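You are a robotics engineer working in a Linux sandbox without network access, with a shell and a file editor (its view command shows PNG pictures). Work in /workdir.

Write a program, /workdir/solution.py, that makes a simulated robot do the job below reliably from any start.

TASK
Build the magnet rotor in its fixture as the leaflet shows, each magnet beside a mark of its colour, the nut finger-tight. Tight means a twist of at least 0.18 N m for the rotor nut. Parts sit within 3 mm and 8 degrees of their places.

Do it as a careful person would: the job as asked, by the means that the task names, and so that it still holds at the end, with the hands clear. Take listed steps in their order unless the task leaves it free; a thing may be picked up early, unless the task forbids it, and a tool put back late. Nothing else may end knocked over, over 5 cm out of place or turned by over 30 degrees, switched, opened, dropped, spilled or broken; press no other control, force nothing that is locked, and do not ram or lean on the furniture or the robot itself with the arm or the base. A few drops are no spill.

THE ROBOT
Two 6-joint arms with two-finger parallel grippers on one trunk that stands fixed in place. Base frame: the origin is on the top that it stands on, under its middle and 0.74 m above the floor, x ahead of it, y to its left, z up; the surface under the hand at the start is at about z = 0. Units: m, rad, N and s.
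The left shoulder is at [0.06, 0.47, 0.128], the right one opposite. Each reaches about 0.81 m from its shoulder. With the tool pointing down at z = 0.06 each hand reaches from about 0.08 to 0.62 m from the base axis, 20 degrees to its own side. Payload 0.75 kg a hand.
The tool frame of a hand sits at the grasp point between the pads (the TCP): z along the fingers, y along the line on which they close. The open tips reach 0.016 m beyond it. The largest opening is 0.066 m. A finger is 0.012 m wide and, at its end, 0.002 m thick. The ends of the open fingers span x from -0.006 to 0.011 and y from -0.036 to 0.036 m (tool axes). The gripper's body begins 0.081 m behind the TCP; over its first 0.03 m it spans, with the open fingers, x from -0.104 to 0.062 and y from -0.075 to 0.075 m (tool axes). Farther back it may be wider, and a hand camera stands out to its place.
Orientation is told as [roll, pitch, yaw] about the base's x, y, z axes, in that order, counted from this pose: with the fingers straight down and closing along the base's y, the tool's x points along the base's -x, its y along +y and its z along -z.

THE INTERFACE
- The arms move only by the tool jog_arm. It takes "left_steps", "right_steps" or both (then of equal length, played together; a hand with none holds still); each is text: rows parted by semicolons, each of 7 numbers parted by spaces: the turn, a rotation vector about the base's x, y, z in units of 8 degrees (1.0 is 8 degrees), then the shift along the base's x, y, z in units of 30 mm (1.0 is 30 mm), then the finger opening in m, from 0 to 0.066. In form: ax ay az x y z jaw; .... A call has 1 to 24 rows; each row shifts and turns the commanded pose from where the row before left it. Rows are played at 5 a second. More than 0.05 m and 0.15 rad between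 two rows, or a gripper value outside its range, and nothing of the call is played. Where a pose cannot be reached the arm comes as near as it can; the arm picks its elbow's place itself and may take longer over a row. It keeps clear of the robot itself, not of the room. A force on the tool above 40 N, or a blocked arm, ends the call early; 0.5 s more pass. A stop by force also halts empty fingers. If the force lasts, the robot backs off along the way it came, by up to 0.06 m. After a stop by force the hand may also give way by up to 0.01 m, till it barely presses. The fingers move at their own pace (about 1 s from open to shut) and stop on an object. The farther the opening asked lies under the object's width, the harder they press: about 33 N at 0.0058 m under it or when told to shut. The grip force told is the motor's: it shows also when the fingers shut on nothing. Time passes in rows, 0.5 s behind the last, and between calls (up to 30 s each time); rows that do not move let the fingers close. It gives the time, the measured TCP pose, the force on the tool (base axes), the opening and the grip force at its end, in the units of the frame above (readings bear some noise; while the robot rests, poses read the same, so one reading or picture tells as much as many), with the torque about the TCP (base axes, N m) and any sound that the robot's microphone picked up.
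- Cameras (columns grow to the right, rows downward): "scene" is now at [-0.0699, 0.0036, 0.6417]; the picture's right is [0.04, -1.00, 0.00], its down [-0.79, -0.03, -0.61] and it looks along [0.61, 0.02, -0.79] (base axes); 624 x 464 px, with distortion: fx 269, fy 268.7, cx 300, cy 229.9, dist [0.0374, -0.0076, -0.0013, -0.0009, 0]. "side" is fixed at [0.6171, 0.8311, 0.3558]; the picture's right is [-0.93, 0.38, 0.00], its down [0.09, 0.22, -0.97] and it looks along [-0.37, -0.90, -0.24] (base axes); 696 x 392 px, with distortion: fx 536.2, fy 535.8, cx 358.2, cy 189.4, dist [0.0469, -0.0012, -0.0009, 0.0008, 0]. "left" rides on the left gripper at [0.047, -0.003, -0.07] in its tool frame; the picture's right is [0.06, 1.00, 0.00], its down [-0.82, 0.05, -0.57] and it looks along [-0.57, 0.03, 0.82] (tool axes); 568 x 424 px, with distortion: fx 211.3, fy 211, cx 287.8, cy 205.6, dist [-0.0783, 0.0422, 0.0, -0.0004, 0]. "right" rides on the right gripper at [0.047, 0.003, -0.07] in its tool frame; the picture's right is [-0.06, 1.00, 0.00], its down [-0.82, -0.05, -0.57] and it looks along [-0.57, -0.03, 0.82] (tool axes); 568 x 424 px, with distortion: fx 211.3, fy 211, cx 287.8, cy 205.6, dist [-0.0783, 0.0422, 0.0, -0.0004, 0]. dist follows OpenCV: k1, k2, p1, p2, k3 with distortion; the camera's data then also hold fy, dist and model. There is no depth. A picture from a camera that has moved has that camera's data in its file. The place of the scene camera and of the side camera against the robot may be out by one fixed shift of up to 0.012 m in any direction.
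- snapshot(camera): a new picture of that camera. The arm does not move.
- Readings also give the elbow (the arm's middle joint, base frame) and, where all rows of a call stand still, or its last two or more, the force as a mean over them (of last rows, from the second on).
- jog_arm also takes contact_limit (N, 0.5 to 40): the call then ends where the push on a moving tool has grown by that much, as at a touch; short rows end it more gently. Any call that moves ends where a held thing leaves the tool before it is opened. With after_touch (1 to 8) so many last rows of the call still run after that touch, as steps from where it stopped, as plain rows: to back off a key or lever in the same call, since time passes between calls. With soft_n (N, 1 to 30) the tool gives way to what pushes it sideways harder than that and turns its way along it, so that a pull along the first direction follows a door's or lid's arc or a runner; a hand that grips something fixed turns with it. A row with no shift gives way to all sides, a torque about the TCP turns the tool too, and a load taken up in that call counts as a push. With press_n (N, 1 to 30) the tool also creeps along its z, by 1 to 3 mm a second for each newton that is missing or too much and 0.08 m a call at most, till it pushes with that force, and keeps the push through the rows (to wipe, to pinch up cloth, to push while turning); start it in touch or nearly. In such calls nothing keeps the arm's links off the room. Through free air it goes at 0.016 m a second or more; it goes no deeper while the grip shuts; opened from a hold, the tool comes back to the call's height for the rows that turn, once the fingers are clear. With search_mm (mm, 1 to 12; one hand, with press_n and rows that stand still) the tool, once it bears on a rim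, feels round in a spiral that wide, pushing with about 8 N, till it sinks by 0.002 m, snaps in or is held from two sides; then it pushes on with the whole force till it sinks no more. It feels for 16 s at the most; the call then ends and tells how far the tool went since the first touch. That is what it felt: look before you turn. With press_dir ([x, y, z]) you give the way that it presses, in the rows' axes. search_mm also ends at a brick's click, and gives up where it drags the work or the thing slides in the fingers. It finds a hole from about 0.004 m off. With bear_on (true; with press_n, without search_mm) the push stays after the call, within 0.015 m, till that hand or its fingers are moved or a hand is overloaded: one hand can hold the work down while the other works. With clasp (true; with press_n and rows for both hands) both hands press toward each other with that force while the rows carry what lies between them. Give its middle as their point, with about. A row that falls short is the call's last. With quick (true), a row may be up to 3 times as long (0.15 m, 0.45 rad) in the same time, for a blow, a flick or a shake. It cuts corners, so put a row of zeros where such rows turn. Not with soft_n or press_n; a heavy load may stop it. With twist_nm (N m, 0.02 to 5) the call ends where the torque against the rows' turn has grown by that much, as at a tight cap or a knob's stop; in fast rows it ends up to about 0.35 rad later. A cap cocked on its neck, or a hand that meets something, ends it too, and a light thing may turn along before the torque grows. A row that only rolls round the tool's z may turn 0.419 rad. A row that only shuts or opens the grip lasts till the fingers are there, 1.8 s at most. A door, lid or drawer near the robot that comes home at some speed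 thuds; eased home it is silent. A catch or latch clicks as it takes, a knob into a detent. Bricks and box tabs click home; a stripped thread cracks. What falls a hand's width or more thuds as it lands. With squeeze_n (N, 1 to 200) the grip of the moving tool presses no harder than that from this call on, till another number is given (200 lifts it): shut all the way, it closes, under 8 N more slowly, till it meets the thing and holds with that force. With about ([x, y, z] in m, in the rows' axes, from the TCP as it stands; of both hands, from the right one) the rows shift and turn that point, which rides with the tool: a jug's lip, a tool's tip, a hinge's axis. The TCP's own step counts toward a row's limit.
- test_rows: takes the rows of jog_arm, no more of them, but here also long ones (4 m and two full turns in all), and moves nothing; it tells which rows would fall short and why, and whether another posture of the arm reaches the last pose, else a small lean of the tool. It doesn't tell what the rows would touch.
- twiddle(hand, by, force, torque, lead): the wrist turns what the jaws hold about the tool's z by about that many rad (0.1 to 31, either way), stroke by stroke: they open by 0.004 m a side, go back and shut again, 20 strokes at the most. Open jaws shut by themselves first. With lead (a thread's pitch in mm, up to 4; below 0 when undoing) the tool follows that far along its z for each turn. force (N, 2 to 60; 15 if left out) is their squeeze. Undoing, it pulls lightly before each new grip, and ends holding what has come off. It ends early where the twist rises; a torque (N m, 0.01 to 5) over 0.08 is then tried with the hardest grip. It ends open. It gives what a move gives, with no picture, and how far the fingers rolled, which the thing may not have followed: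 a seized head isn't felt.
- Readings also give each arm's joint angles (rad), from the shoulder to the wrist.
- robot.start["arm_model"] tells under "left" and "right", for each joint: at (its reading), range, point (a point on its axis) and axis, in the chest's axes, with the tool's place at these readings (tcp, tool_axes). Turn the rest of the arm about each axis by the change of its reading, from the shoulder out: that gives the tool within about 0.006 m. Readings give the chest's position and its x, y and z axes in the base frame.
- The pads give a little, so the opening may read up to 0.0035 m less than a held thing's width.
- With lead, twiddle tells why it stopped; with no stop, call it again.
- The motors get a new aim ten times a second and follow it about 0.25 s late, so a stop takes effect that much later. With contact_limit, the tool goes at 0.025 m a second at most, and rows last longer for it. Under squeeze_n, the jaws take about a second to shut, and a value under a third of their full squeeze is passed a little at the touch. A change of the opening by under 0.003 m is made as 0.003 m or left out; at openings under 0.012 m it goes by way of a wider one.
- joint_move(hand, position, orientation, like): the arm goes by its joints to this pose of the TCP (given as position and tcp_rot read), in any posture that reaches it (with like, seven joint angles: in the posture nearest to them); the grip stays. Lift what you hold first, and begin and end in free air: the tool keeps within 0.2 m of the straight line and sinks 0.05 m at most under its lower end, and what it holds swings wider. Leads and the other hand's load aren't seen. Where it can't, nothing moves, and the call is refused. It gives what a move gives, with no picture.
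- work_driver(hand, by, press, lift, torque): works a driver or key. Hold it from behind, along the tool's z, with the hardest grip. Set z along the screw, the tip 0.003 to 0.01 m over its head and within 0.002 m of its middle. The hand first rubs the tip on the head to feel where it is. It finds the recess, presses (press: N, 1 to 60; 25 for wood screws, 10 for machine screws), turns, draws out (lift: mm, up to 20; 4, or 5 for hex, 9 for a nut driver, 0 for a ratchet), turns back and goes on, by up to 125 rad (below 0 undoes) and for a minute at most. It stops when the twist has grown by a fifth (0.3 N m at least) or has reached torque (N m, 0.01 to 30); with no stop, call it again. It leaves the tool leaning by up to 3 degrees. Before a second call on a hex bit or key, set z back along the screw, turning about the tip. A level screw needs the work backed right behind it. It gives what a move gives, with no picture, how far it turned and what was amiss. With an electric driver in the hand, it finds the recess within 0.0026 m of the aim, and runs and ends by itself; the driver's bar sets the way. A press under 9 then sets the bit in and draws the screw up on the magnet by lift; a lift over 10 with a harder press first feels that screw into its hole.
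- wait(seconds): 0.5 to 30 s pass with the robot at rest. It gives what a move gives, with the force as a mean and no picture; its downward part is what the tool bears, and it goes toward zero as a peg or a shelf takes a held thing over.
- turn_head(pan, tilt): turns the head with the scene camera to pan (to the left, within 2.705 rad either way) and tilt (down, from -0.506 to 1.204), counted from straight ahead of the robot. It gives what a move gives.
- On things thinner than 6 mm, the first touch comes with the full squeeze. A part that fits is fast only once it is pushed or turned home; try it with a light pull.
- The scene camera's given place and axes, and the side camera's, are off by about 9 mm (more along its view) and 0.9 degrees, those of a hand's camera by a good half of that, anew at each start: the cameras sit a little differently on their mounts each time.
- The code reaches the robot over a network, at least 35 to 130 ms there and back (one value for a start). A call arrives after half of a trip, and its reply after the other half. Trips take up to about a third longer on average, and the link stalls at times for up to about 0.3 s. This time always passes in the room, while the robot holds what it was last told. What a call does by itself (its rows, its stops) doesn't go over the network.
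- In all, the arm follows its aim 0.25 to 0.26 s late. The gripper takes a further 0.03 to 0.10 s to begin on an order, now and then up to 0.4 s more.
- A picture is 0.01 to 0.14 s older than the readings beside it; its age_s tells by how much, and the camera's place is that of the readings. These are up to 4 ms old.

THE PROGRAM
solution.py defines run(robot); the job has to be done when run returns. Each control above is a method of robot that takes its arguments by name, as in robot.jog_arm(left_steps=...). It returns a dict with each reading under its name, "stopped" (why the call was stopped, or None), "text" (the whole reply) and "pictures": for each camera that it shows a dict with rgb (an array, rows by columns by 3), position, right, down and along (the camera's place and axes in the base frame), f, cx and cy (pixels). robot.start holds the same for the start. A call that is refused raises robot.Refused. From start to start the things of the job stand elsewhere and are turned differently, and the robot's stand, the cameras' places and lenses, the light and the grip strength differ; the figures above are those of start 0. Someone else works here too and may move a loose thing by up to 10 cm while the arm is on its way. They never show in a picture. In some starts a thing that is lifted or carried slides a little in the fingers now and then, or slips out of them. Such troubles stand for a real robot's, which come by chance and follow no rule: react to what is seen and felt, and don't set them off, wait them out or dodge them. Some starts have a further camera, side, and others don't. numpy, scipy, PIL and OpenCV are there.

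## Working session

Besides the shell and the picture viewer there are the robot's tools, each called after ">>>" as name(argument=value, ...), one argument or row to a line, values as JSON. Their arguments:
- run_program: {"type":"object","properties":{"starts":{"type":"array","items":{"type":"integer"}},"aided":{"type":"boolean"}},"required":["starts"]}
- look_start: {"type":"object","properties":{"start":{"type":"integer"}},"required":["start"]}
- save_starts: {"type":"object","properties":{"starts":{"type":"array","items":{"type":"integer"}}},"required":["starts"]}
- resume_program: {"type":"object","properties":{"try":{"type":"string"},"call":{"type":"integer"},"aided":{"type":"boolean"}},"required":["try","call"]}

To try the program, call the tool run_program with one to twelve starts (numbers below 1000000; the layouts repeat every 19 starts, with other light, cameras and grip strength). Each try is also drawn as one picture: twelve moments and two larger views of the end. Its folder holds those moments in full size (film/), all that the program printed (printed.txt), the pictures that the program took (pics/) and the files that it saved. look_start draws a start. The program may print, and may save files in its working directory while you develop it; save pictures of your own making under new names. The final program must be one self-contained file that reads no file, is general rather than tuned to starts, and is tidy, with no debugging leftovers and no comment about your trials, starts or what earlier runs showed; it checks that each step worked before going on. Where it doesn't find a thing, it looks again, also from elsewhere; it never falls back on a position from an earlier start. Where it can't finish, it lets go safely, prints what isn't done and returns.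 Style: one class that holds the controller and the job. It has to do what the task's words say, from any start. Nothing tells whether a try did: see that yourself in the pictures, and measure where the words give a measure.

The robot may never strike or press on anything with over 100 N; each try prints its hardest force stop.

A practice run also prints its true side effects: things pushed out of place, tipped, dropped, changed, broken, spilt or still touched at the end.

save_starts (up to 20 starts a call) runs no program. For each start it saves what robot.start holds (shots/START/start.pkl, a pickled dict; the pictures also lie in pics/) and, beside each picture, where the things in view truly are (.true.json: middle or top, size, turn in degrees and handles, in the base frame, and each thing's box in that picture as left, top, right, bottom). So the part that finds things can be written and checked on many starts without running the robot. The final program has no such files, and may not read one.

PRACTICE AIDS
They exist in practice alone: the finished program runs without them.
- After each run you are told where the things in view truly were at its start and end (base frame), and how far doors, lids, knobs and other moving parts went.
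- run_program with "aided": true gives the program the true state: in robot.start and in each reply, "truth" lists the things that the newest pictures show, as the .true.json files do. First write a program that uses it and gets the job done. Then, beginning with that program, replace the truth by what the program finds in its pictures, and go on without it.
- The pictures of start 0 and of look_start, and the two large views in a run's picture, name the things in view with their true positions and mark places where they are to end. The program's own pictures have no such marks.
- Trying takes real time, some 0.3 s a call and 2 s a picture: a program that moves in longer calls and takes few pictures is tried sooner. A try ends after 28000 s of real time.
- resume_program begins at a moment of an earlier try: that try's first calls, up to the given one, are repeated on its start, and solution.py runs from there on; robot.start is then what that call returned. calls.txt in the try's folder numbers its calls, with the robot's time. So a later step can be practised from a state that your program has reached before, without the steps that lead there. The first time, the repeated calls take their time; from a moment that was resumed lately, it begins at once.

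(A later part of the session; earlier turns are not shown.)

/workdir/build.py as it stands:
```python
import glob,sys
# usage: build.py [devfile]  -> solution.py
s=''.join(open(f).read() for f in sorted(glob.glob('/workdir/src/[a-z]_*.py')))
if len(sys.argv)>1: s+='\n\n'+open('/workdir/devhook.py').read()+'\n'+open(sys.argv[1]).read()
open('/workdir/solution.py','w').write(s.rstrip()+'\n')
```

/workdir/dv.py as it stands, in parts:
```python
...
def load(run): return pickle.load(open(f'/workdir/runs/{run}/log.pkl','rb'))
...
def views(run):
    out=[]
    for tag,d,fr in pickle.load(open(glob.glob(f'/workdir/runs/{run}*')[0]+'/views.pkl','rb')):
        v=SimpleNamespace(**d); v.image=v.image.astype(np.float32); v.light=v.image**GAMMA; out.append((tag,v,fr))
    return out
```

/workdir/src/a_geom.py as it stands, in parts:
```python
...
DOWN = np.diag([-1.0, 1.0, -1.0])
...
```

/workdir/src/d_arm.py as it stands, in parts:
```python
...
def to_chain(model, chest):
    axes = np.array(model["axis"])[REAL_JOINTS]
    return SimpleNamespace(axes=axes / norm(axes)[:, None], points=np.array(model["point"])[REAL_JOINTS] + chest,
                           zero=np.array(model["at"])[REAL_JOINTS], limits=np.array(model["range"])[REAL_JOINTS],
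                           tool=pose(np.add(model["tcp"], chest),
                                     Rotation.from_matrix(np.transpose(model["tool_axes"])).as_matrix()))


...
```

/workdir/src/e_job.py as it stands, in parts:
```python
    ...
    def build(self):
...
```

>>> run_program(
  starts=[11],
  aided=true,
)

```text
start 11: the program ran to its end; ended at 586 s after 443 calls; force stops 0; side effects: pm magnet5 is still touched; picture: runs/014_start11/film.png
truly, at the start (base frame, m): collared shaft middle [0.436, 0.146, 0.06], turned -105.0 degrees; rotor core middle [0.376, -0.007, 0.02], turned 120.0 degrees; red magnet middle [0.199, -0.216, 0.026], turned -90.0 degrees; blue magnet middle [0.251, -0.216, 0.026], turned -90.0 degrees; red magnet middle [0.199, -0.26, 0.026], turned -90.0 degrees; blue magnet middle [0.251, -0.26, 0.026], turned -90.0 degrees; red magnet middle [0.199, -0.304, 0.026], turned -90.0 degrees; blue magnet middle [0.251, -0.304, 0.026], turned -90.0 degrees; balance ring middle [0.222, 0.046, 0.005], turned 9.0 degrees; rotor nut middle [0.418, -0.216, 0.006], turned 137.0 degrees; leaflet middle [0.598, -0.065, 0.133], turned -91.0 degrees
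truly, at the end (base frame, m): collared shaft middle [0.259, -0.051, 0.07], turned -90.0 degrees; rotor core middle [0.259, -0.051, 0.078], turned -90.0 degrees; red magnet middle [0.269, -0.032, 0.078], turned -120.0 degrees; blue magnet middle [0.28, -0.051, 0.078], turned -180.0 degrees; red magnet middle [0.238, -0.051, 0.078], turned -180.0 degrees; blue magnet middle [0.249, -0.033, 0.078], turned -59.0 degrees; red magnet middle [0.269, -0.069, 0.078], turned -60.0 degrees; blue magnet middle [0.25, -0.066, 0.118], turned -114.0 degrees; balance ring middle [0.222, 0.046, 0.005], turned 9.0 degrees; rotor nut middle [0.418, -0.216, 0.006], turned 137.0 degrees; leaflet middle [0.598, -0.065, 0.133], turned -91.0 degrees
solution.py:704: RuntimeWarning: divide by zero encountered in scalar divide
  slack = turn(-miss[3:] * min(1.0, 0.003 / norm(miss[3:])))
FAILED ^^^^^^^^^^^^^^^^^^^^^^^^^^^^^^^^^^^^^^^^^^^^^^^^^^^^^^^^^^^^^^^
  File "solution.py", line 1318, in lo2
    try: lo(arm,seat,*a,**k)
         ~~^^^^^^^^^^^^^^^^^
  File "solution.py", line 1143, in lower
    raise Trouble(f"the {arm.load} does not go in")
<run_path>.Trouble: the blue does not go in
```

```bash
cd /workdir && cat runs/013*/log.txt | cut -c1-420
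```

```text
cat: 'runs/013*/log.txt': No such file or directory
```

```bash
cd /workdir && cat runs/014*/log.txt | cut -c1-520 | grep -v "^  "; wc -l solution.py
```

```text
2 calibrate_camera True q0.69 [-0.1  3.6 -2.3] [-0.3  0.1  0.3]
5 calibrate_camera True q1.00 [ 5.2  0.2 -3.6] [-0.   0.1 -0.4]
8 survey fixture[278 -38] tray[ 242 -248] shaft[458 168] core[396  12] ring[236  66] nut[ 442 -202] stand[266 146]
===== shaft None
8 plan_pick shaft left direct=True lean 0
16 sight #0 l fixture_edges q0.99 [-19.  -12.    0.1] [-0.  -0.   1.2]
20 sight #1 l fixture_edges q0.99 [-0.   1.   0.1] [-0.  -0.  -0.5]
26 sight #2 l shaft_edges q0.80 [-4.7 -8.8 -1.7] [-0.1 -0.  -0. ]
31 sight #3 l shaft_edges q0.77 [-0.5  0.6  0.7] [0. 0. 0.]
34 sight #4 l shaft_edges q0.77 [0.4 0.1 0.2] [-0.1  0.1 -0. ]
36 sight #5 l shaft_edges q0.87 [ 0.8  0.  -0.3] [-0.1  0.1 -0.1]
39 sight #6 l shaft_edges q0.86 [0.1 0.  0.6] [ 0.1  0.1 -0. ]
42 sight #7 l shaft_edges q0.84 [ 0.1 -0.5 -0.1] [-0.  0. -0.]
44 sight #8 l shaft_edges q0.88 [ 0.  -0.4 -0.1] [-0.  0.  0.]
46 sight #9 l shaft_edges q0.83 [-0.5  0.3 -0.4] [0.  0.1 0. ]
46 find_key -108
46 plan_pick shaft left direct=True lean 0
54 sight #10 l shaft_edges q0.82 [0.7 0.8 0.7] [ 0.  -0.1  0. ]
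55 sight #11 l shaft_edges q0.84 [-0.3  0.2 -0.2] [0.1 0.  0. ]
60 settle FAILED [-0.3  0.2 -2.2] [0.1 0.  0.2]
64 held #12 shaft q0.85 w15.3 [-0.  -0.7  0.2] [-0.7 -0.1 -0. ]
74 held #13 shaft q0.82 w15.3 [0.  0.2 0.2] [ 0.1 -0.1 -0. ]
74 sight #14 l fixture_edges q1.00 [0.  0.2 0. ] [-0.  0. -0.]
75 held #15 shaft q0.83 w15.3 [-0.   0.  -0.1] [ 0.   0.1 -0. ]
75 sight #16 l fixture_edges q0.99 [-0.   0.3 -0.2] [-0.1  0.1 -0. ]
86 settle FAILED [-0.4  0.3 -2.2] [ 0.2 -0.2 -0.1]
112 lower shaft settle10 ~(-0.4,0.3,28.8) (-1.2,-0.7,26.6) (0.3,-1.0,25.4) (0.4,-1.1,25.3) (0.4,-1.2,25.2) (0.5,-1.5,28.0) (-0.3,1.0,27.0) (-1.3,-0.6,26.7) (0.8,-2.8,27.8) (0.5,-0.3,22.4) (1.0,-1.1,21.4) (0.9,-0.6,16.7) (0.8,-0.7,16.5) (1.0,-1.1,14.5) (1.2,-1.1,13.3) (1.1,-0.9,8.2) (1.0,-0.6,2.9) (0.8,-0.5,1.7) (0.8,-0.5,1.8) F [2.7, -5.9, -1.2]
127 survey fixture[278 -38] tray[ 242 -248] stand[266 146] core[396  12] ring[236  66] nut[ 442 -202]
===== core None
127 plan_pick core left direct=False lean 17
137 sight #17 l core_edges q1.00 [ 0.3 -0.6  0.9] [-0.1 -0.1  0. ]
137 plan_pick core left direct=False lean 17
143 sight #18 l core_edges q0.99 [-0.  -0.5  0.1] [ 0.1  0.1 -0. ]
146 sight #19 l core_edges q0.99 [0.2 0.  0.1] [0.1 0.1 0. ]
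155 held #20 core q1.00 w57.5 [-0.1 -0.   0.3] [0.4 0.2 0.1]
171 held #21 core q0.95 w57.5 [-0.1 -0.1  0.1] [0.  0.3 0.2]
185 lower core settle10 ~(0.5,-0.8,3.4) (0.3,0.4,-0.2) (0.3,0.3,-0.2) F [-0.6, 4.8, 0.5]
191 plan_pick core right direct=True lean 0
208 sight #22 r fixture_edges q0.72 [-18.6 -15.6   0.4] [ 0.  -0.   0.7]
214 sight #23 r core_edges q1.00 [3.6 5.2 1.6] [ 0.2 -0.2 -0.1]
214 plan_pick core right direct=True lean 0
222 sight #24 r core_edges q1.00 [ 0.2 -0.5  0.1] [-2.9 -0.5 -0.6]
223 sight #25 r core_edges q1.00 [ 0.4 -1.9  0.3] [-2.9 -0.6 -0.1]
229 held #26 core q1.00 w57.8 [ 0.7 -0.9  0.2] [-2.8 -0.5 -0.2]
239 held #27 core q0.99 w57.8 [ 0.  -0.1  0. ] [-0.1 -0.  -0. ]
239 sight #28 r fixture_edges q1.00 [-0.   3.8  0.3] [-0.4  0.3  0.9]
242 held #29 core q0.99 w57.8 [-0.1  0.   0. ] [-0.  -0.1  0. ]
242 sight #30 r fixture_edges q1.00 [0.4 2.7 0.3] [-0.4  0.4  0.7]
268 lower core settle1 ~(-0.5,0.0,75.9) (1.1,1.7,71.5) (0.7,0.4,67.5) (-0.5,0.5,62.6) (1.1,-0.1,58.8) (0.8,-0.4,53.9) (-0.3,-0.1,47.0) (-0.5,0.2,41.9) (-0.6,-0.4,36.6) (-0.3,-0.1,32.8) (-0.4,-0.3,27.7) (-0.2,-0.1,23.4) (0.0,0.0,17.0) (-0.2,-0.3,12.5) (0.4,-0.4,6.9) (0.5,-0.5,2.1) (1.3,-0.5,-0.4) (1.3,-0.6,-0.4) F [1.3, 1.7, 7.5]
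===== red 1
272 plan_pick red right direct=True lean 0
277 travel miss [-1.9  1.1  5.5]
277 sight #31 r tray_edges q0.91 [ 1.5  0.2 -1.3] [-0.2  1.   2.1]
283 sight #32 r magnet_edgesred0.016 q0.91 [11.1 -2.  -9.9] [-1.1 -0.  -0.9]
288 sight #33 r magnet_edgesred0.016 q0.91 [-1.8  1.4  1.8] [1.2 0.2 0.4]
294 held #34 red q0.97 w3.7 [-0.4 -0.6  1. ] [-0.1  1.5  0.1]
302 held #35 red q0.83 w3.7 [ 0.2  0.1 -0.5] [-0.1 -0.1 -0.1]
302 sight #36 r core_edges[] q1.00 [ 6.8 -2.3  0.2] [0.  0.3 0.3]
304 held #37 red q0.77 w3.7 [ 0.3  0.3 -0.5] [-0.1  0.2 -0.1]
304 sight #38 r core_edges[] q0.98 [5.7 0.1 0.1] [0.  0.2 0.3]
314 settle FAILED [-1.3 -0.9  0.7] [-0.2 -0.1 -0. ]
328 lower red settle10 ~(-1.6,-0.2,43.7) (-1.1,1.2,39.4) (-0.7,2.7,39.1) (-0.6,2.7,39.0) (0.7,1.3,37.6) (0.8,0.2,34.7) (0.9,-0.1,32.2) (0.6,-0.2,29.0) (0.5,-0.2,25.2) (1.0,0.3,21.2) F [0.9, 1.7, 5.0]
===== red 3
332 plan_pick red right direct=True lean 0
336 sight #39 r tray_edges q0.94 [ 7.1  2.3 -0.4] [ 0.  -0.6  2.4]
341 sight #40 r magnet_edgesred0.016 q0.97 [-1.7  0.2  4.4] [ 0.5 -0.5 -1.5]
343 sight #41 r magnet_edgesred0.016 q0.88 [ 5.2 -2.  -9.2] [-1.1 -0.2 -0.8]
351 held #42 red q1.00 w3.7 [-1.  -0.2  0.6] [0.1 0.8 0. ]
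359 held #43 red q0.97 w3.7 [-0.3 -0.   0.1] [ 0.1 -0.  -0.1]
359 sight #44 r core_edges[1] q0.99 [ 4.6 -2.7 -0.1] [0.2 0.1 0. ]
363 held #45 red q1.00 w3.7 [ 0.7 -0.  -0.7] [-0.2 -0.4 -0.1]
363 sight #46 r core_edges[1] q0.98 [ 4.5 -1.7  0. ] [-0.2  0.1  0.2]
373 lower red settle1 ~(0.2,0.0,43.1) (0.4,0.2,38.2) (-0.2,-0.1,35.3) (0.1,-0.2,32.6) (0.1,-0.1,29.6) (-0.1,-0.4,24.6) (-0.2,0.2,21.9) F [0.8, 1.5, 4.0]
===== red 5
378 plan_pick red right direct=True lean 0
383 sight #47 r tray_edges q1.00 [-2.9 -3.3 -0.3] [-0.4 -0.6  2.3]
388 sight #48 r magnet_edgesred0.016 q0.94 [  6.9  -0.8 -11.2] [-0.3 -0.1 -1.7]
390 sight #49 r magnet_edgesred0.016 q0.85 [ 3.3 -1.9 -7.4] [-1.6 -0.2 -0.4]
395 held #50 red q0.97 w3.7 [-0.7  0.   0.8] [ 0.3  0.7 -0. ]
402 held #51 red q0.75 w3.7 [ 0.4  0.2 -1.2] [-0.3 -0.2 -0.1]
402 sight #52 r core_edges[1, 3] q0.99 [ 3.1 -0.4  0.1] [-0.1  0.   0.1]
404 held #53 red q0.91 w3.7 [-0.  -0.4  0.3] [ 0.1 -0.2 -0. ]
404 sight #54 r core_edges[1, 3] q0.96 [ 3.6  0.  -0.1] [-0.   0.   0.1]
420 lower red settle8 ~(-0.1,0.4,42.4) (-0.4,0.2,38.8) (0.6,0.4,35.6) (0.2,-0.1,30.3) (0.3,-0.4,26.0) (0.2,-0.4,21.5) F [0.7, 1.4, 4.7]
===== blue 0
425 plan_pick blue right direct=True lean 0
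429 sight #55 r tray_edges q0.93 [3.5 0.1 0. ] [ 1.2 -0.5  2.2]
434 sight #56 r magnet_edgesblue0.016 q0.85 [ 2.9  0.2 -5.6] [1.3 0.1 0.3]
434 sight #57 r magnet_edgesblue0.016 q0.85 [ 3.3  0.4 -7. ] [1.2 0.2 0.2]
439 held #58 blue q1.00 w3.7 [-0.   0.1 -0.8] [-0.1  0.  -0.1]
448 held #59 blue q1.00 w3.7 [-0.5 -0.1  0.3] [ 0.1  0.6 -0. ]
448 sight #60 r core_edges[1, 3, 5] q0.94 [ 4.  -2.1 -0. ] [ 0. -0.  0.]
450 held #61 blue q0.81 w3.7 [0.2 0.1 0.5] [ 0.3 -0.9  0.1]
450 sight #62 r core_edges[1, 3, 5] q0.99 [ 4.2 -2.6 -0.2] [ 0.1  0.1 -0. ]
464 lower blue settle5 ~(0.2,-0.1,42.7) (0.3,0.8,37.1) (-0.3,0.5,33.6) (-0.0,0.5,31.4) (-0.3,-0.3,27.7) (0.2,0.2,24.4) (0.2,0.4,22.1) F [1.7, 2.5, 5.0]
===== blue 2
468 plan_pick blue right direct=True lean 0
474 sight #63 r tray_edges q0.96 [-1.7 -1.9 -0.4] [ 0.8 -0.3  2.2]
479 sight #64 r magnet_edgesblue0.016 q0.82 [ 1.5  1.  -3.1] [-0.1  0.2  0.9]
480 sight #65 r magnet_edgesblue0.016 q0.82 [ 4.4 -0.6 -8.1] [ 0.5 -0.1 -0.6]
486 held #66 blue q1.00 w3.7 [-0.3  0.  -0.6] [-0.1  0.2 -0.1]
495 held #67 blue q0.97 w3.7 [ 0.1  0.1 -0.9] [-0.3  0.9 -0.2]
495 sight #68 r core_edges[1, 3, 5, 0] q0.98 [ 6.3 -0.5  0. ] [-0.   0.1  0. ]
497 held #69 blue q0.91 w3.7 [ 0.3 -0.  -0.7] [-0.2  0.1 -0.1]
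497 sight #70 r core_edges[1, 3, 5, 0] q0.93 [ 6.1 -0.5 -0.2] [-0.1 -0.1 -0. ]
508 settle FAILED [-0.9 -0.   1.1] [-0.2  0.1  0.1]
515 lower blue settle10 ~(-0.8,-0.5,44.1) (-0.1,1.0,37.5) (0.7,0.6,32.9) (0.5,0.5,28.9) (0.0,-0.1,23.3) F [2.0, 3.7, 4.4]
===== blue 4
519 plan_pick blue right direct=True lean 0
524 sight #71 r tray_edges q0.99 [0.4 1.9 0.5] [-1.4 -0.5  2.3]
529 sight #72 r magnet_edgesblue0.016 q0.94 [ 1.2  0.1 -3.1] [ 1.  -0.2  0.2]
531 sight #73 r magnet_edgesblue0.016 q0.91 [ 3.   0.4 -5.6] [ 1.   0.  -0.2]
540 held #74 blue q1.00 w3.7 [-0.  -0.2 -0.1] [ 0.   0.2 -0.1]
547 held #75 blue q0.77 w3.7 [-0.3  0.  -0.1] [-0.1  0.9 -0.1]
547 sight #76 r core_edges[1, 3, 5, 0, 2] q0.99 [4.8 0.2 0. ] [-0.   0.  -0.2]
551 held #77 blue q0.77 w3.7 [ 0.4 -0.1 -0.2] [ 0.1 -0.4 -0. ]
551 sight #78 r core_edges[1, 3, 5, 0, 2] q0.96 [4.6 0.4 0. ] [-0.1 -0.1 -0.3]
586 lower blue settle5 ~(0.1,-0.2,42.9) (0.9,0.9,39.3) (0.2,2.2,38.9) (-0.2,1.7,38.9) (-0.3,2.1,38.8) (-0.7,1.6,38.6) (0.1,2.5,38.5) (0.4,2.2,38.6) (0.6,2.3,38.5) (-0.4,1.9,38.6) (0.8,2.6,38.6) (-0.7,1.8,38.3) (0.4,2.8,38.3) (0.6,2.7,38.6) (0.6,1.8,38.3) (0.7,1.6,38.6) (1.0,3.2,38.8) (-0.5,1.1,38.3) (1.2,3.1,38.6) (0.1,2.1,38.5) (1.2,2.7,38.4) F [3.4, 6.8, 12.6]
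):
<run_path>.Trouble: the blue does not go in

1328 solution.py
```

```bash
cd /workdir
python - <<'E'
from dv import *
for run,sl in (('010_start7',slice(80,100)),('009_start7',slice(62,88))):
    st,out=pickle.load(open(f'runs/{run}/sys.pkl','rb'))
    ch=to_chain(st['arm_model']['right'],st['chest position'])
    for tag,aim,q,read in out[sl]:
        print(tag,np.round(read[:3,3]*1e3,1),np.round(Rotation.from_matrix(read[:3,:3]@DOWN).as_euler('xyz')*1e3),np.round((q-aim)*1e3,1))
E
```

```text
Traceback (most recent call last):
  File "<stdin>", line 1, in <module>
  File "/workdir/dv.py", line 3, in <module>
    for _f in sorted(glob.glob('/workdir/src/[a-z]_*.py')): exec(compile(open(_f).read(),_f,'exec'))
                                                                 ~~~~~~~^^^^^^^^^^^^^^^^^^^^^^^^^^^
  File "/workdir/src/e_job.py", line 2
    def sight(self, arm, model, guess, span=0, cover=(), level=0.0, **options):
IndentationError: unexpected indent
```

```bash
cd /workdir && ls && wc -l src/*.py && cat build.py && cat devhook.py && cat d6.py
```

```text
b1.pkl
b1.py
b10.pkl
b10.py
b2.py
b3.py
b4.py
b5.pkl
b5.py
b6.pkl
b6.py
b7.py
b8.pkl
b8.py
b9.py
build.py
crop.py
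d1.py
d2.py
d3.py
d4.py
d5.py
d6.py
devbase.py
devhook.py
dv.py
geo.py
mont.py
pics
runs
shots
solution.py
src
src_old
start0
t1.py
t2.py
t3.py
t4.py
t5.py
v
   80 src/a_geom.py
  184 src/b_vision.py
  190 src/c_models.py
   95 src/c_search.py
  210 src/d_arm.py
  505 src/e_job.py
 1264 total
import glob,sys
# usage: build.py [devfile]  -> solution.py
s=''.join(open(f).read() for f in sorted(glob.glob('/workdir/src/[a-z]_*.py')))
if len(sys.argv)>1: s+='\n\n'+open('/workdir/devhook.py').read()+'\n'+open(sys.argv[1]).read()
open('/workdir/solution.py','w').write(s.rstrip()+'\n')
import pickle,time
np.set_printoptions(suppress=True,linewidth=200)
def fmt(M): v=gap(np.eye(4),M); return f'{np.round(v[:3]*1e3,1)} {np.round(v[3:]/DEG,1)}'
LOG=open('log.txt','w')
def P(*a): print(*a,file=LOG,flush=True)
VIEWS=[]
def keep(tag,view,*frames):
    VIEWS.append((tag,{k:(v.astype(np.uint8) if k=='image' else v) for k,v in vars(view).items() if k!='light'},frames))
def dump():
    pickle.dump(VIEWS,open('views.pkl','wb'))
import traceback
def instrument(b):
    T0=time.time(); depth=[0]
    def wrap_(name,after):
        f=getattr(b,name)
        def g(*a,**k):
            r=f(*a,**k); t=after(r,*a,**k)
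            if t: P(f'{b.last.get("time_s",0):.0f} {name} {t}')
            return r
        setattr(b,name,g)
    note=b.note; b.last={}; b.calls=0
    def n2(r): b.last=r; return note(r)
    b.note=n2
    global fit
    fit0=fit
    def fit2(view,model,*a,**k):
        r=fit0(view,model,*a,**k); b.q=r[1]; b.fitted=(view,r[0]); return r
    fit=fit2
    nm=lambda m: m.__name__ if hasattr(m,'__name__') else m.func.__name__+''.join(str(v) for v in m.keywords.values())
    def s_after(r,arm,model,guess,*a,**k):
        keep(nm(model),b.view,b.fitted[1] if r is None else r); return f'#{len(VIEWS)-1} {arm.side[0]} {nm(model)} q{b.q:.2f} '+('NONE '+fmt(b.fitted[1]) if r is None else fmt(inverse(guess)@r))
    wrap_('sight',s_after)
    cl=b.check_load
    def cl2(arm):
        h=arm.held; name=arm.load
        try: cl(arm)
        finally: keep('held '+name,*b.fitted); P(f'{b.last["time_s"]:.0f} held #{len(VIEWS)-1} {name} q{b.q:.2f} w{arm.width*1e3:.1f}',fmt(inverse(h)@arm.held))
    b.check_load=cl2
    wrap_('calibrate_camera',lambda r,arm:f'{r} q{b.q:.2f} {fmt(arm.mount)}')
    wrap_('survey',lambda r,*a:' '.join(f'{k}{np.round(v[:2]*1e3).astype(int)}' for k,v in b.places.items()))
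    wrap_('plan_pick',lambda r,name,*a,**k:f'{name} {r[0].side} direct={r[2]} lean {np.degrees(np.arccos(-r[1][2,2])):.0f}')
    wrap_('find_key',lambda r,*a:f'{np.degrees(heading(r[:3,0]))-90:.0f}')
    wrap_('settle',lambda r,arm,goal,held=np.eye(4),*a,**k:None if r else 'FAILED '+fmt(inverse(goal)@b.tool(arm)@held))
    wrap_('travel',lambda r,arm,goal,*a,**k:(lambda m:f'miss {np.round(m*1e3,1)}' if norm(m)>.005 else None)(gap(goal,b.tool(arm))[:3]))
    lo=b.lower; gl=b.glide
    def lo2(arm,seat,*a,**k):
        L=[]
        def gl2(arm,goal,*a,**k):
            gl(arm,goal,*a,**k); m=gap(seat,b.tool(arm)@arm.held); L.append(f'{"~" if k.get("free",True) else ""}({m[0]*1e3:.1f},{m[1]*1e3:.1f},{m[2]*1e3:.1f})')
        b.glide=gl2
        try: lo(arm,seat,*a,**k)
        finally: b.glide=gl; n=sum(x[0]=='~' for x in L); P(f'{b.last["time_s"]:.0f} lower {arm.load} settle{n}',' '.join(L[max(n-1,0):]),'F',b.last[arm.side+'_wrist_force'])
    b.lower=lo2
    fp=b.fit_part
    def fp2(*a): P('=====',*a); return fp(*a)
    b.fit_part=fp2
def run(robot):
    b=RotorBuilder(robot); instrument(b)
    try: b.build()
    except Exception: P(traceback.format_exc()[-900:]); print('FAILED',traceback.format_exc()[-300:])
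    finally: dump()
```

```bash
cd /workdir && cat src/a_geom.py src/b_vision.py
```

```text
"""Builds the magnet rotor: shaft, core, red magnets, blue magnets, balance ring, nut."""
from functools import partial
from itertools import combinations, product
from types import SimpleNamespace

import cv2
import numpy as np
from scipy.spatial.transform import Rotation

MM, DEG = 1e-3, np.pi / 180
X, Y, Z = np.eye(3)
DOWN = np.diag([-1.0, 1.0, -1.0])


# ---------------------------------------------------------------- poses (4 x 4 matrices)

def pose(position=(0, 0, 0), axes=None):
    result = np.eye(4)
    result[:3, 3] = position
    if axes is not None:
        result[:3, :3] = axes
    return result


def turn(vector):
    return pose(axes=cv2.Rodrigues(np.asarray(vector, float))[0])


def twist(six):
    return pose(six[:3]) @ turn(six[3:])


def inverse(frame):
    return pose(-frame[:3, :3].T @ frame[:3, 3], frame[:3, :3].T)


def apply(frame, points):
    return np.asarray(points, float) @ frame[:3, :3].T + frame[:3, 3]


def gap(start, end):
    """Shift and rotation vector, in the outer axes, that take one pose to another."""
    return np.r_[end[:3, 3] - start[:3, 3], Rotation.from_matrix(end[:3, :3] @ start[:3, :3].T).as_rotvec()]


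def norm(vector):
    return np.linalg.norm(vector, axis=-1)


def wrap(angle, period=2 * np.pi):
    return (angle + period / 2) % period - period / 2


def heading(vector):
    return np.arctan2(vector[1], vector[0])


def bearing(angle):
    return np.array([np.cos(angle), np.sin(angle), 0.0])


def swing(start, end):
    """The least rotation that takes one direction to another."""
    axis = np.cross(start, end)
    return turn(axis / (norm(axis) + 1e-12) * np.arctan2(norm(axis), np.dot(start, end)))


def upright(frame):
    return pose(frame[:3, 3], swing(frame[:3, 2], Z)[:3, :3] @ frame[:3, :3])


def at_height(frame, height):
    return pose((height - frame[2, 3]) * Z) @ frame


def tool_pose(position, yaw, lean=0.0):
    """Fingers down with the camera behind; a lean tips the fingers forward, along the yaw."""
    return pose(position) @ turn(yaw * Z) @ turn(-lean * Y) @ pose(axes=DOWN)


# ---------------------------------------------------------------- pictures and edge fitting

GAMMA = 2.2


def to_view(picture):
    axes = Rotation.from_matrix(np.c_[picture["right"], picture["down"], picture["along"]]).as_matrix()
    image = np.asarray(picture["rgb"], np.float32)
    return SimpleNamespace(image=image, light=image ** GAMMA, pose=pose(picture["position"], axes),
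                           focus=np.array([picture["f"], picture.get("fy", picture["f"])]),
                           middle=np.array([picture["cx"], picture["cy"]]),
                           lens=np.array(picture.get("dist", np.zeros(5)), float), hidden=None)


def project(view, points):
    local = apply(inverse(view.pose), points)
    x, y = (np.clip(local[..., i] / np.maximum(local[..., 2], 1e-3), -2.2, 2.2) for i in (0, 1))
    r = x * x + y * y
    k1, k2, p1, p2, k3 = view.lens
    scale = 1 + r * (k1 + r * (k2 + r * k3))
    bent = [x * scale + 2 * p1 * x * y + p2 * (r + 2 * x * x), y * scale + p1 * (r + 2 * y * y) + 2 * p2 * x * y]
    return np.stack(bent, -1) * view.focus + view.middle


def sample(image, pixels):
    grid = pixels.astype(np.float32).reshape(-1, pixels.shape[-2], 2)
    values = cv2.remap(image, grid[..., 0], grid[..., 1], cv2.INTER_LINEAR, borderMode=cv2.BORDER_REPLICATE)
    return values.reshape(pixels.shape[:-1] + image.shape[2:])


def in_sight(view, pixels):
    size = np.array(view.image.shape[1::-1])
    inside = ((pixels > 2) & (pixels < size - 3)).all(-1)
    if view.hidden is not None:
        column, row = np.moveaxis(np.clip(pixels, 0, size - 1).astype(int), -1, 0)
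        inside &= view.hidden[row, column] == 0
    return inside


def hide(view, *solids):
    """The same view with the convex hulls of some point sets marked as covered."""
    hidden = np.zeros(view.image.shape[:2], np.uint8) if view.hidden is None else view.hidden.copy()
    for points in solids:
        hull = cv2.convexHull(np.round(project(view, points)).astype(np.int32))
        cv2.fillConvexPoly(hidden, hull, 1)
        cv2.polylines(hidden, [hull], True, 1, 4)
    return SimpleNamespace(**{**vars(view), "hidden": hidden})


def outline_pixels(view, frame, edges):
    """Where edge points fall in the picture, with the outward normal and the tangent there."""
    pixels = project(view, apply(frame, edges[:, :3]))
    along = project(view, apply(frame, edges[:, :3] + 1e-4 * edges[:, 3:6])) - pixels
    along /= norm(along)[:, None] + 1e-12
    return pixels, np.c_[-along[:, 1], along[:, 0]], along


def trace(view, frame, edges, reach):
    """The picture's edge next to each model point, within reach pixels, of the colour step it asks for."""
    pixels, out, along = outline_pixels(view, frame, edges)
    steps = np.arange(-reach - 2, reach + 2.1, 0.5)
    strip = (pixels[:, None, None] + steps[:, None, None] * out[:, None, None]
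             + np.array([-1.5, -0.5, 0.5, 1.5])[:, None] * along[:, None, None])
    profile = sample(view.light, strip).mean(2)
    level = (profile.mean((1, 2), keepdims=True) + 20 ** GAMMA) ** (1 - 1 / GAMMA)
    change = (profile[:, 5:-1] - profile[:, 1:-5]) / (GAMMA * level)
    slope = np.where(edges[:, 6:].any(1)[:, None], (change * edges[:, None, 6:]).sum(-1), 0.4 * norm(change))
    steps, middle = steps[4:-4], slope[:, 1:-1]
    peaks = (middle >= slope[:, 2:]) & (middle > slope[:, :-2]) & (middle > 3)
    merit = peaks * np.sqrt(np.abs(middle)) * np.exp(-0.5 * (steps / reach) ** 2)
    best, rows = merit.argmax(1), np.arange(len(edges))
    before, at, after = (slope[rows, best + i] for i in range(3))
    offset = steps[best] + 0.25 * (before - after) / np.minimum(before - 2 * at + after, -1e-6) * (merit.max(1) > 0)
    visible = in_sight(view, pixels)
    return pixels + offset[:, None] * out, out, visible & (merit.max(1) > 0), visible


def fit(view, model, guess, doubt, reaches=(4, 3, 2, 1.5)):
    """Pose of a model from its edges. doubt: how far the guess may be out along and about its own axes.

    Returns the pose and the share of the visible edge points that agree with it."""
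    six, doubt = np.zeros(6), np.asarray(doubt, float)
    for reach in reaches:
        edges = model(apply(inverse(guess @ twist(six)), view.pose[:3, 3]))
        found, out, good, visible = trace(view, guess @ twist(six), edges, reach)
        if good.sum() < 8:
            return guess, 0.0

        def misses(values):
            return ((project(view, apply(guess @ twist(values), edges[good, :3])) - found[good]) * out[good]).sum(1)

        slopes = np.array([(misses(six + 1e-5 * unit) - misses(six)) / 1e-5 for unit in np.eye(6)]).T
        for _ in range(5):
            miss = misses(six)
            weight = 1 / (1 + (miss / (reach / 4)) ** 2) / max(0.8, reach / 2) ** 2
            six -= np.linalg.solve(slopes.T @ (slopes * weight[:, None]) + np.diag(doubt ** -2),
                                   slopes.T @ (weight * miss) + six / doubt ** 2)
    agree = np.sum(np.abs(misses(six)) < 0.8)
    return guess @ twist(six), agree / max(visible.sum(), 0.3 * len(edges))


def support(view, frame, model):
    """How much of a model's colour steps the picture shows at this very pose."""
    edges = model(apply(inverse(frame), view.pose[:3, 3]))
    if not len(edges):
        return 0.0
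    pixels, out, _ = outline_pixels(view, frame, edges)
    left, right = sample(view.image, np.stack([pixels - 1.2 * out, pixels + 1.2 * out]))
    return np.clip(((right - left) * edges[:, 6:]).sum(1), -8, 12) @ in_sight(view, pixels)


def best_turn(sightings, model, period=2 * np.pi):
    """The turn about a thing's own axis that its pictures support best, and the lead over any other."""
    angles = np.arange(0, period, 2 * DEG)
    scores = np.array([sum(support(view, frame @ turn(angle * Z), model) for view, frame in sightings)
                       for angle in angles])
    scores = (2 * scores + np.roll(scores, 1) + np.roll(scores, -1)) / 4
    best = angles[scores.argmax()]
    return best, scores.max() - scores[np.abs(wrap(angles - best, period)) > 20 * DEG].max()


def slide(view, model, guess, span):
    """Shifts a guess across the line of sight, by up to span pixels, to where its edges fit best."""
    edges = model(apply(inverse(guess), view.pose[:3, 3]))
    pixels, out, _ = outline_pixels(view, guess, edges)
    smooth = cv2.GaussianBlur(view.image, (0, 0), 1.3)
    slopes = np.stack([cv2.Sobel(smooth, -1, *order) / 8 for order in ((1, 0), (0, 1))], -1)
    if view.hidden is not None:
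        slopes[view.hidden > 0] = 0
    slopes = np.pad(slopes, ((2 * span, 2 * span), (2 * span, 2 * span), (0, 0), (0, 0)))
    votes = np.zeros((2 * span + 1, 2 * span + 1))
    for (column, row), normal, colour in zip(np.round(pixels).astype(int) + span, out, edges[:, 6:]):
        patch = slopes[max(row, 0):row + 2 * span + 1, max(column, 0):column + 2 * span + 1]
        if min(row, column) >= 0 and patch.shape[:2] == votes.shape:
            across = patch @ normal
            step = across @ colour if colour.any() else 0.3 * norm(across)
            votes += np.clip(step, -2, 5) - np.minimum(0.15 * norm(patch @ [normal[1], -normal[0]]), 2.5)
    row, column = np.unravel_index(votes.argmax(), votes.shape)
    centre = apply(guess, edges[:, :3].mean(0))
    sight = centre - view.pose[:3, 3]
    across = np.linalg.svd(sight[None])[2][1:]
    per_metre = (project(view, centre + 1e-4 * across) - project(view, centre)) / 1e-4
    return pose(np.linalg.solve(per_metre.T, [column - span, row - span]) @ across) @ guess


# Edge models are rows of point, tangent and the colour step from the tangent's left to its right.
ANY = (0.0, 0.0, 0.0)
TO_TABLE = (-1.0, 1.0, 0.0)
TO_BRIGHT = (0.2, 0.2, 0.2)
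TO_DARK = (-0.2, -0.2, -0.2)
FROM_BRASS = (-0.9, 0.5, 0.3)
FROM_YELLOW = (-0.25, -0.25, 0.5)
FROM_COLOUR = {"red": (-0.5, 0.25, 0.25), "blue": (0.4, 0.1, -0.5)}


def line(start, end, count, step, trim=0.12):
    start, end = np.array(start, float), np.array(end, float)
    share = np.linspace(trim, 1 - trim, count)[:, None]
    return np.c_[start + share * (end - start), np.tile(np.r_[(end - start) / norm(end - start), step], (count, 1))]


def arc(radius, height, count, step, first=0.0, last=2 * np.pi):
    angle = first + (last - first) * (np.arange(count) + 0.5) / count
    cos, sin = np.cos(angle), np.sin(angle)
    return np.c_[radius * cos, radius * sin, np.full(count, height), -sin, cos, 0 * cos, np.tile(step, (count, 1))]


def oblong(x0, x1, half, height, counts, step, trim=0.15):
    corners = [(x0, -half, height), (x1, -half, height), (x1, half, height), (x0, half, height)]
    return np.vstack([line(corners[i], corners[(i + 1) % 4], counts[i % 2], step, trim) for i in range(4)])


def flanks(eye, radius, low, high, count, step):
    """The two lines along which an upright cylinder is seen to end."""
    spread = np.arccos(min(radius / max(norm(eye[:2]), 1e-6), 1.0))
    right, left = (radius * bearing(heading(eye) + side * spread) for side in (1, -1))
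    return np.vstack([line(right + low * Z, right + high * Z, count, step),
                      line(left + high * Z, left + low * Z, count, step)])


def moved(frame, edges):
    return np.c_[apply(frame, edges[:, :3]), edges[:, 3:6] @ frame[:3, :3].T, edges[:, 6:]]
```

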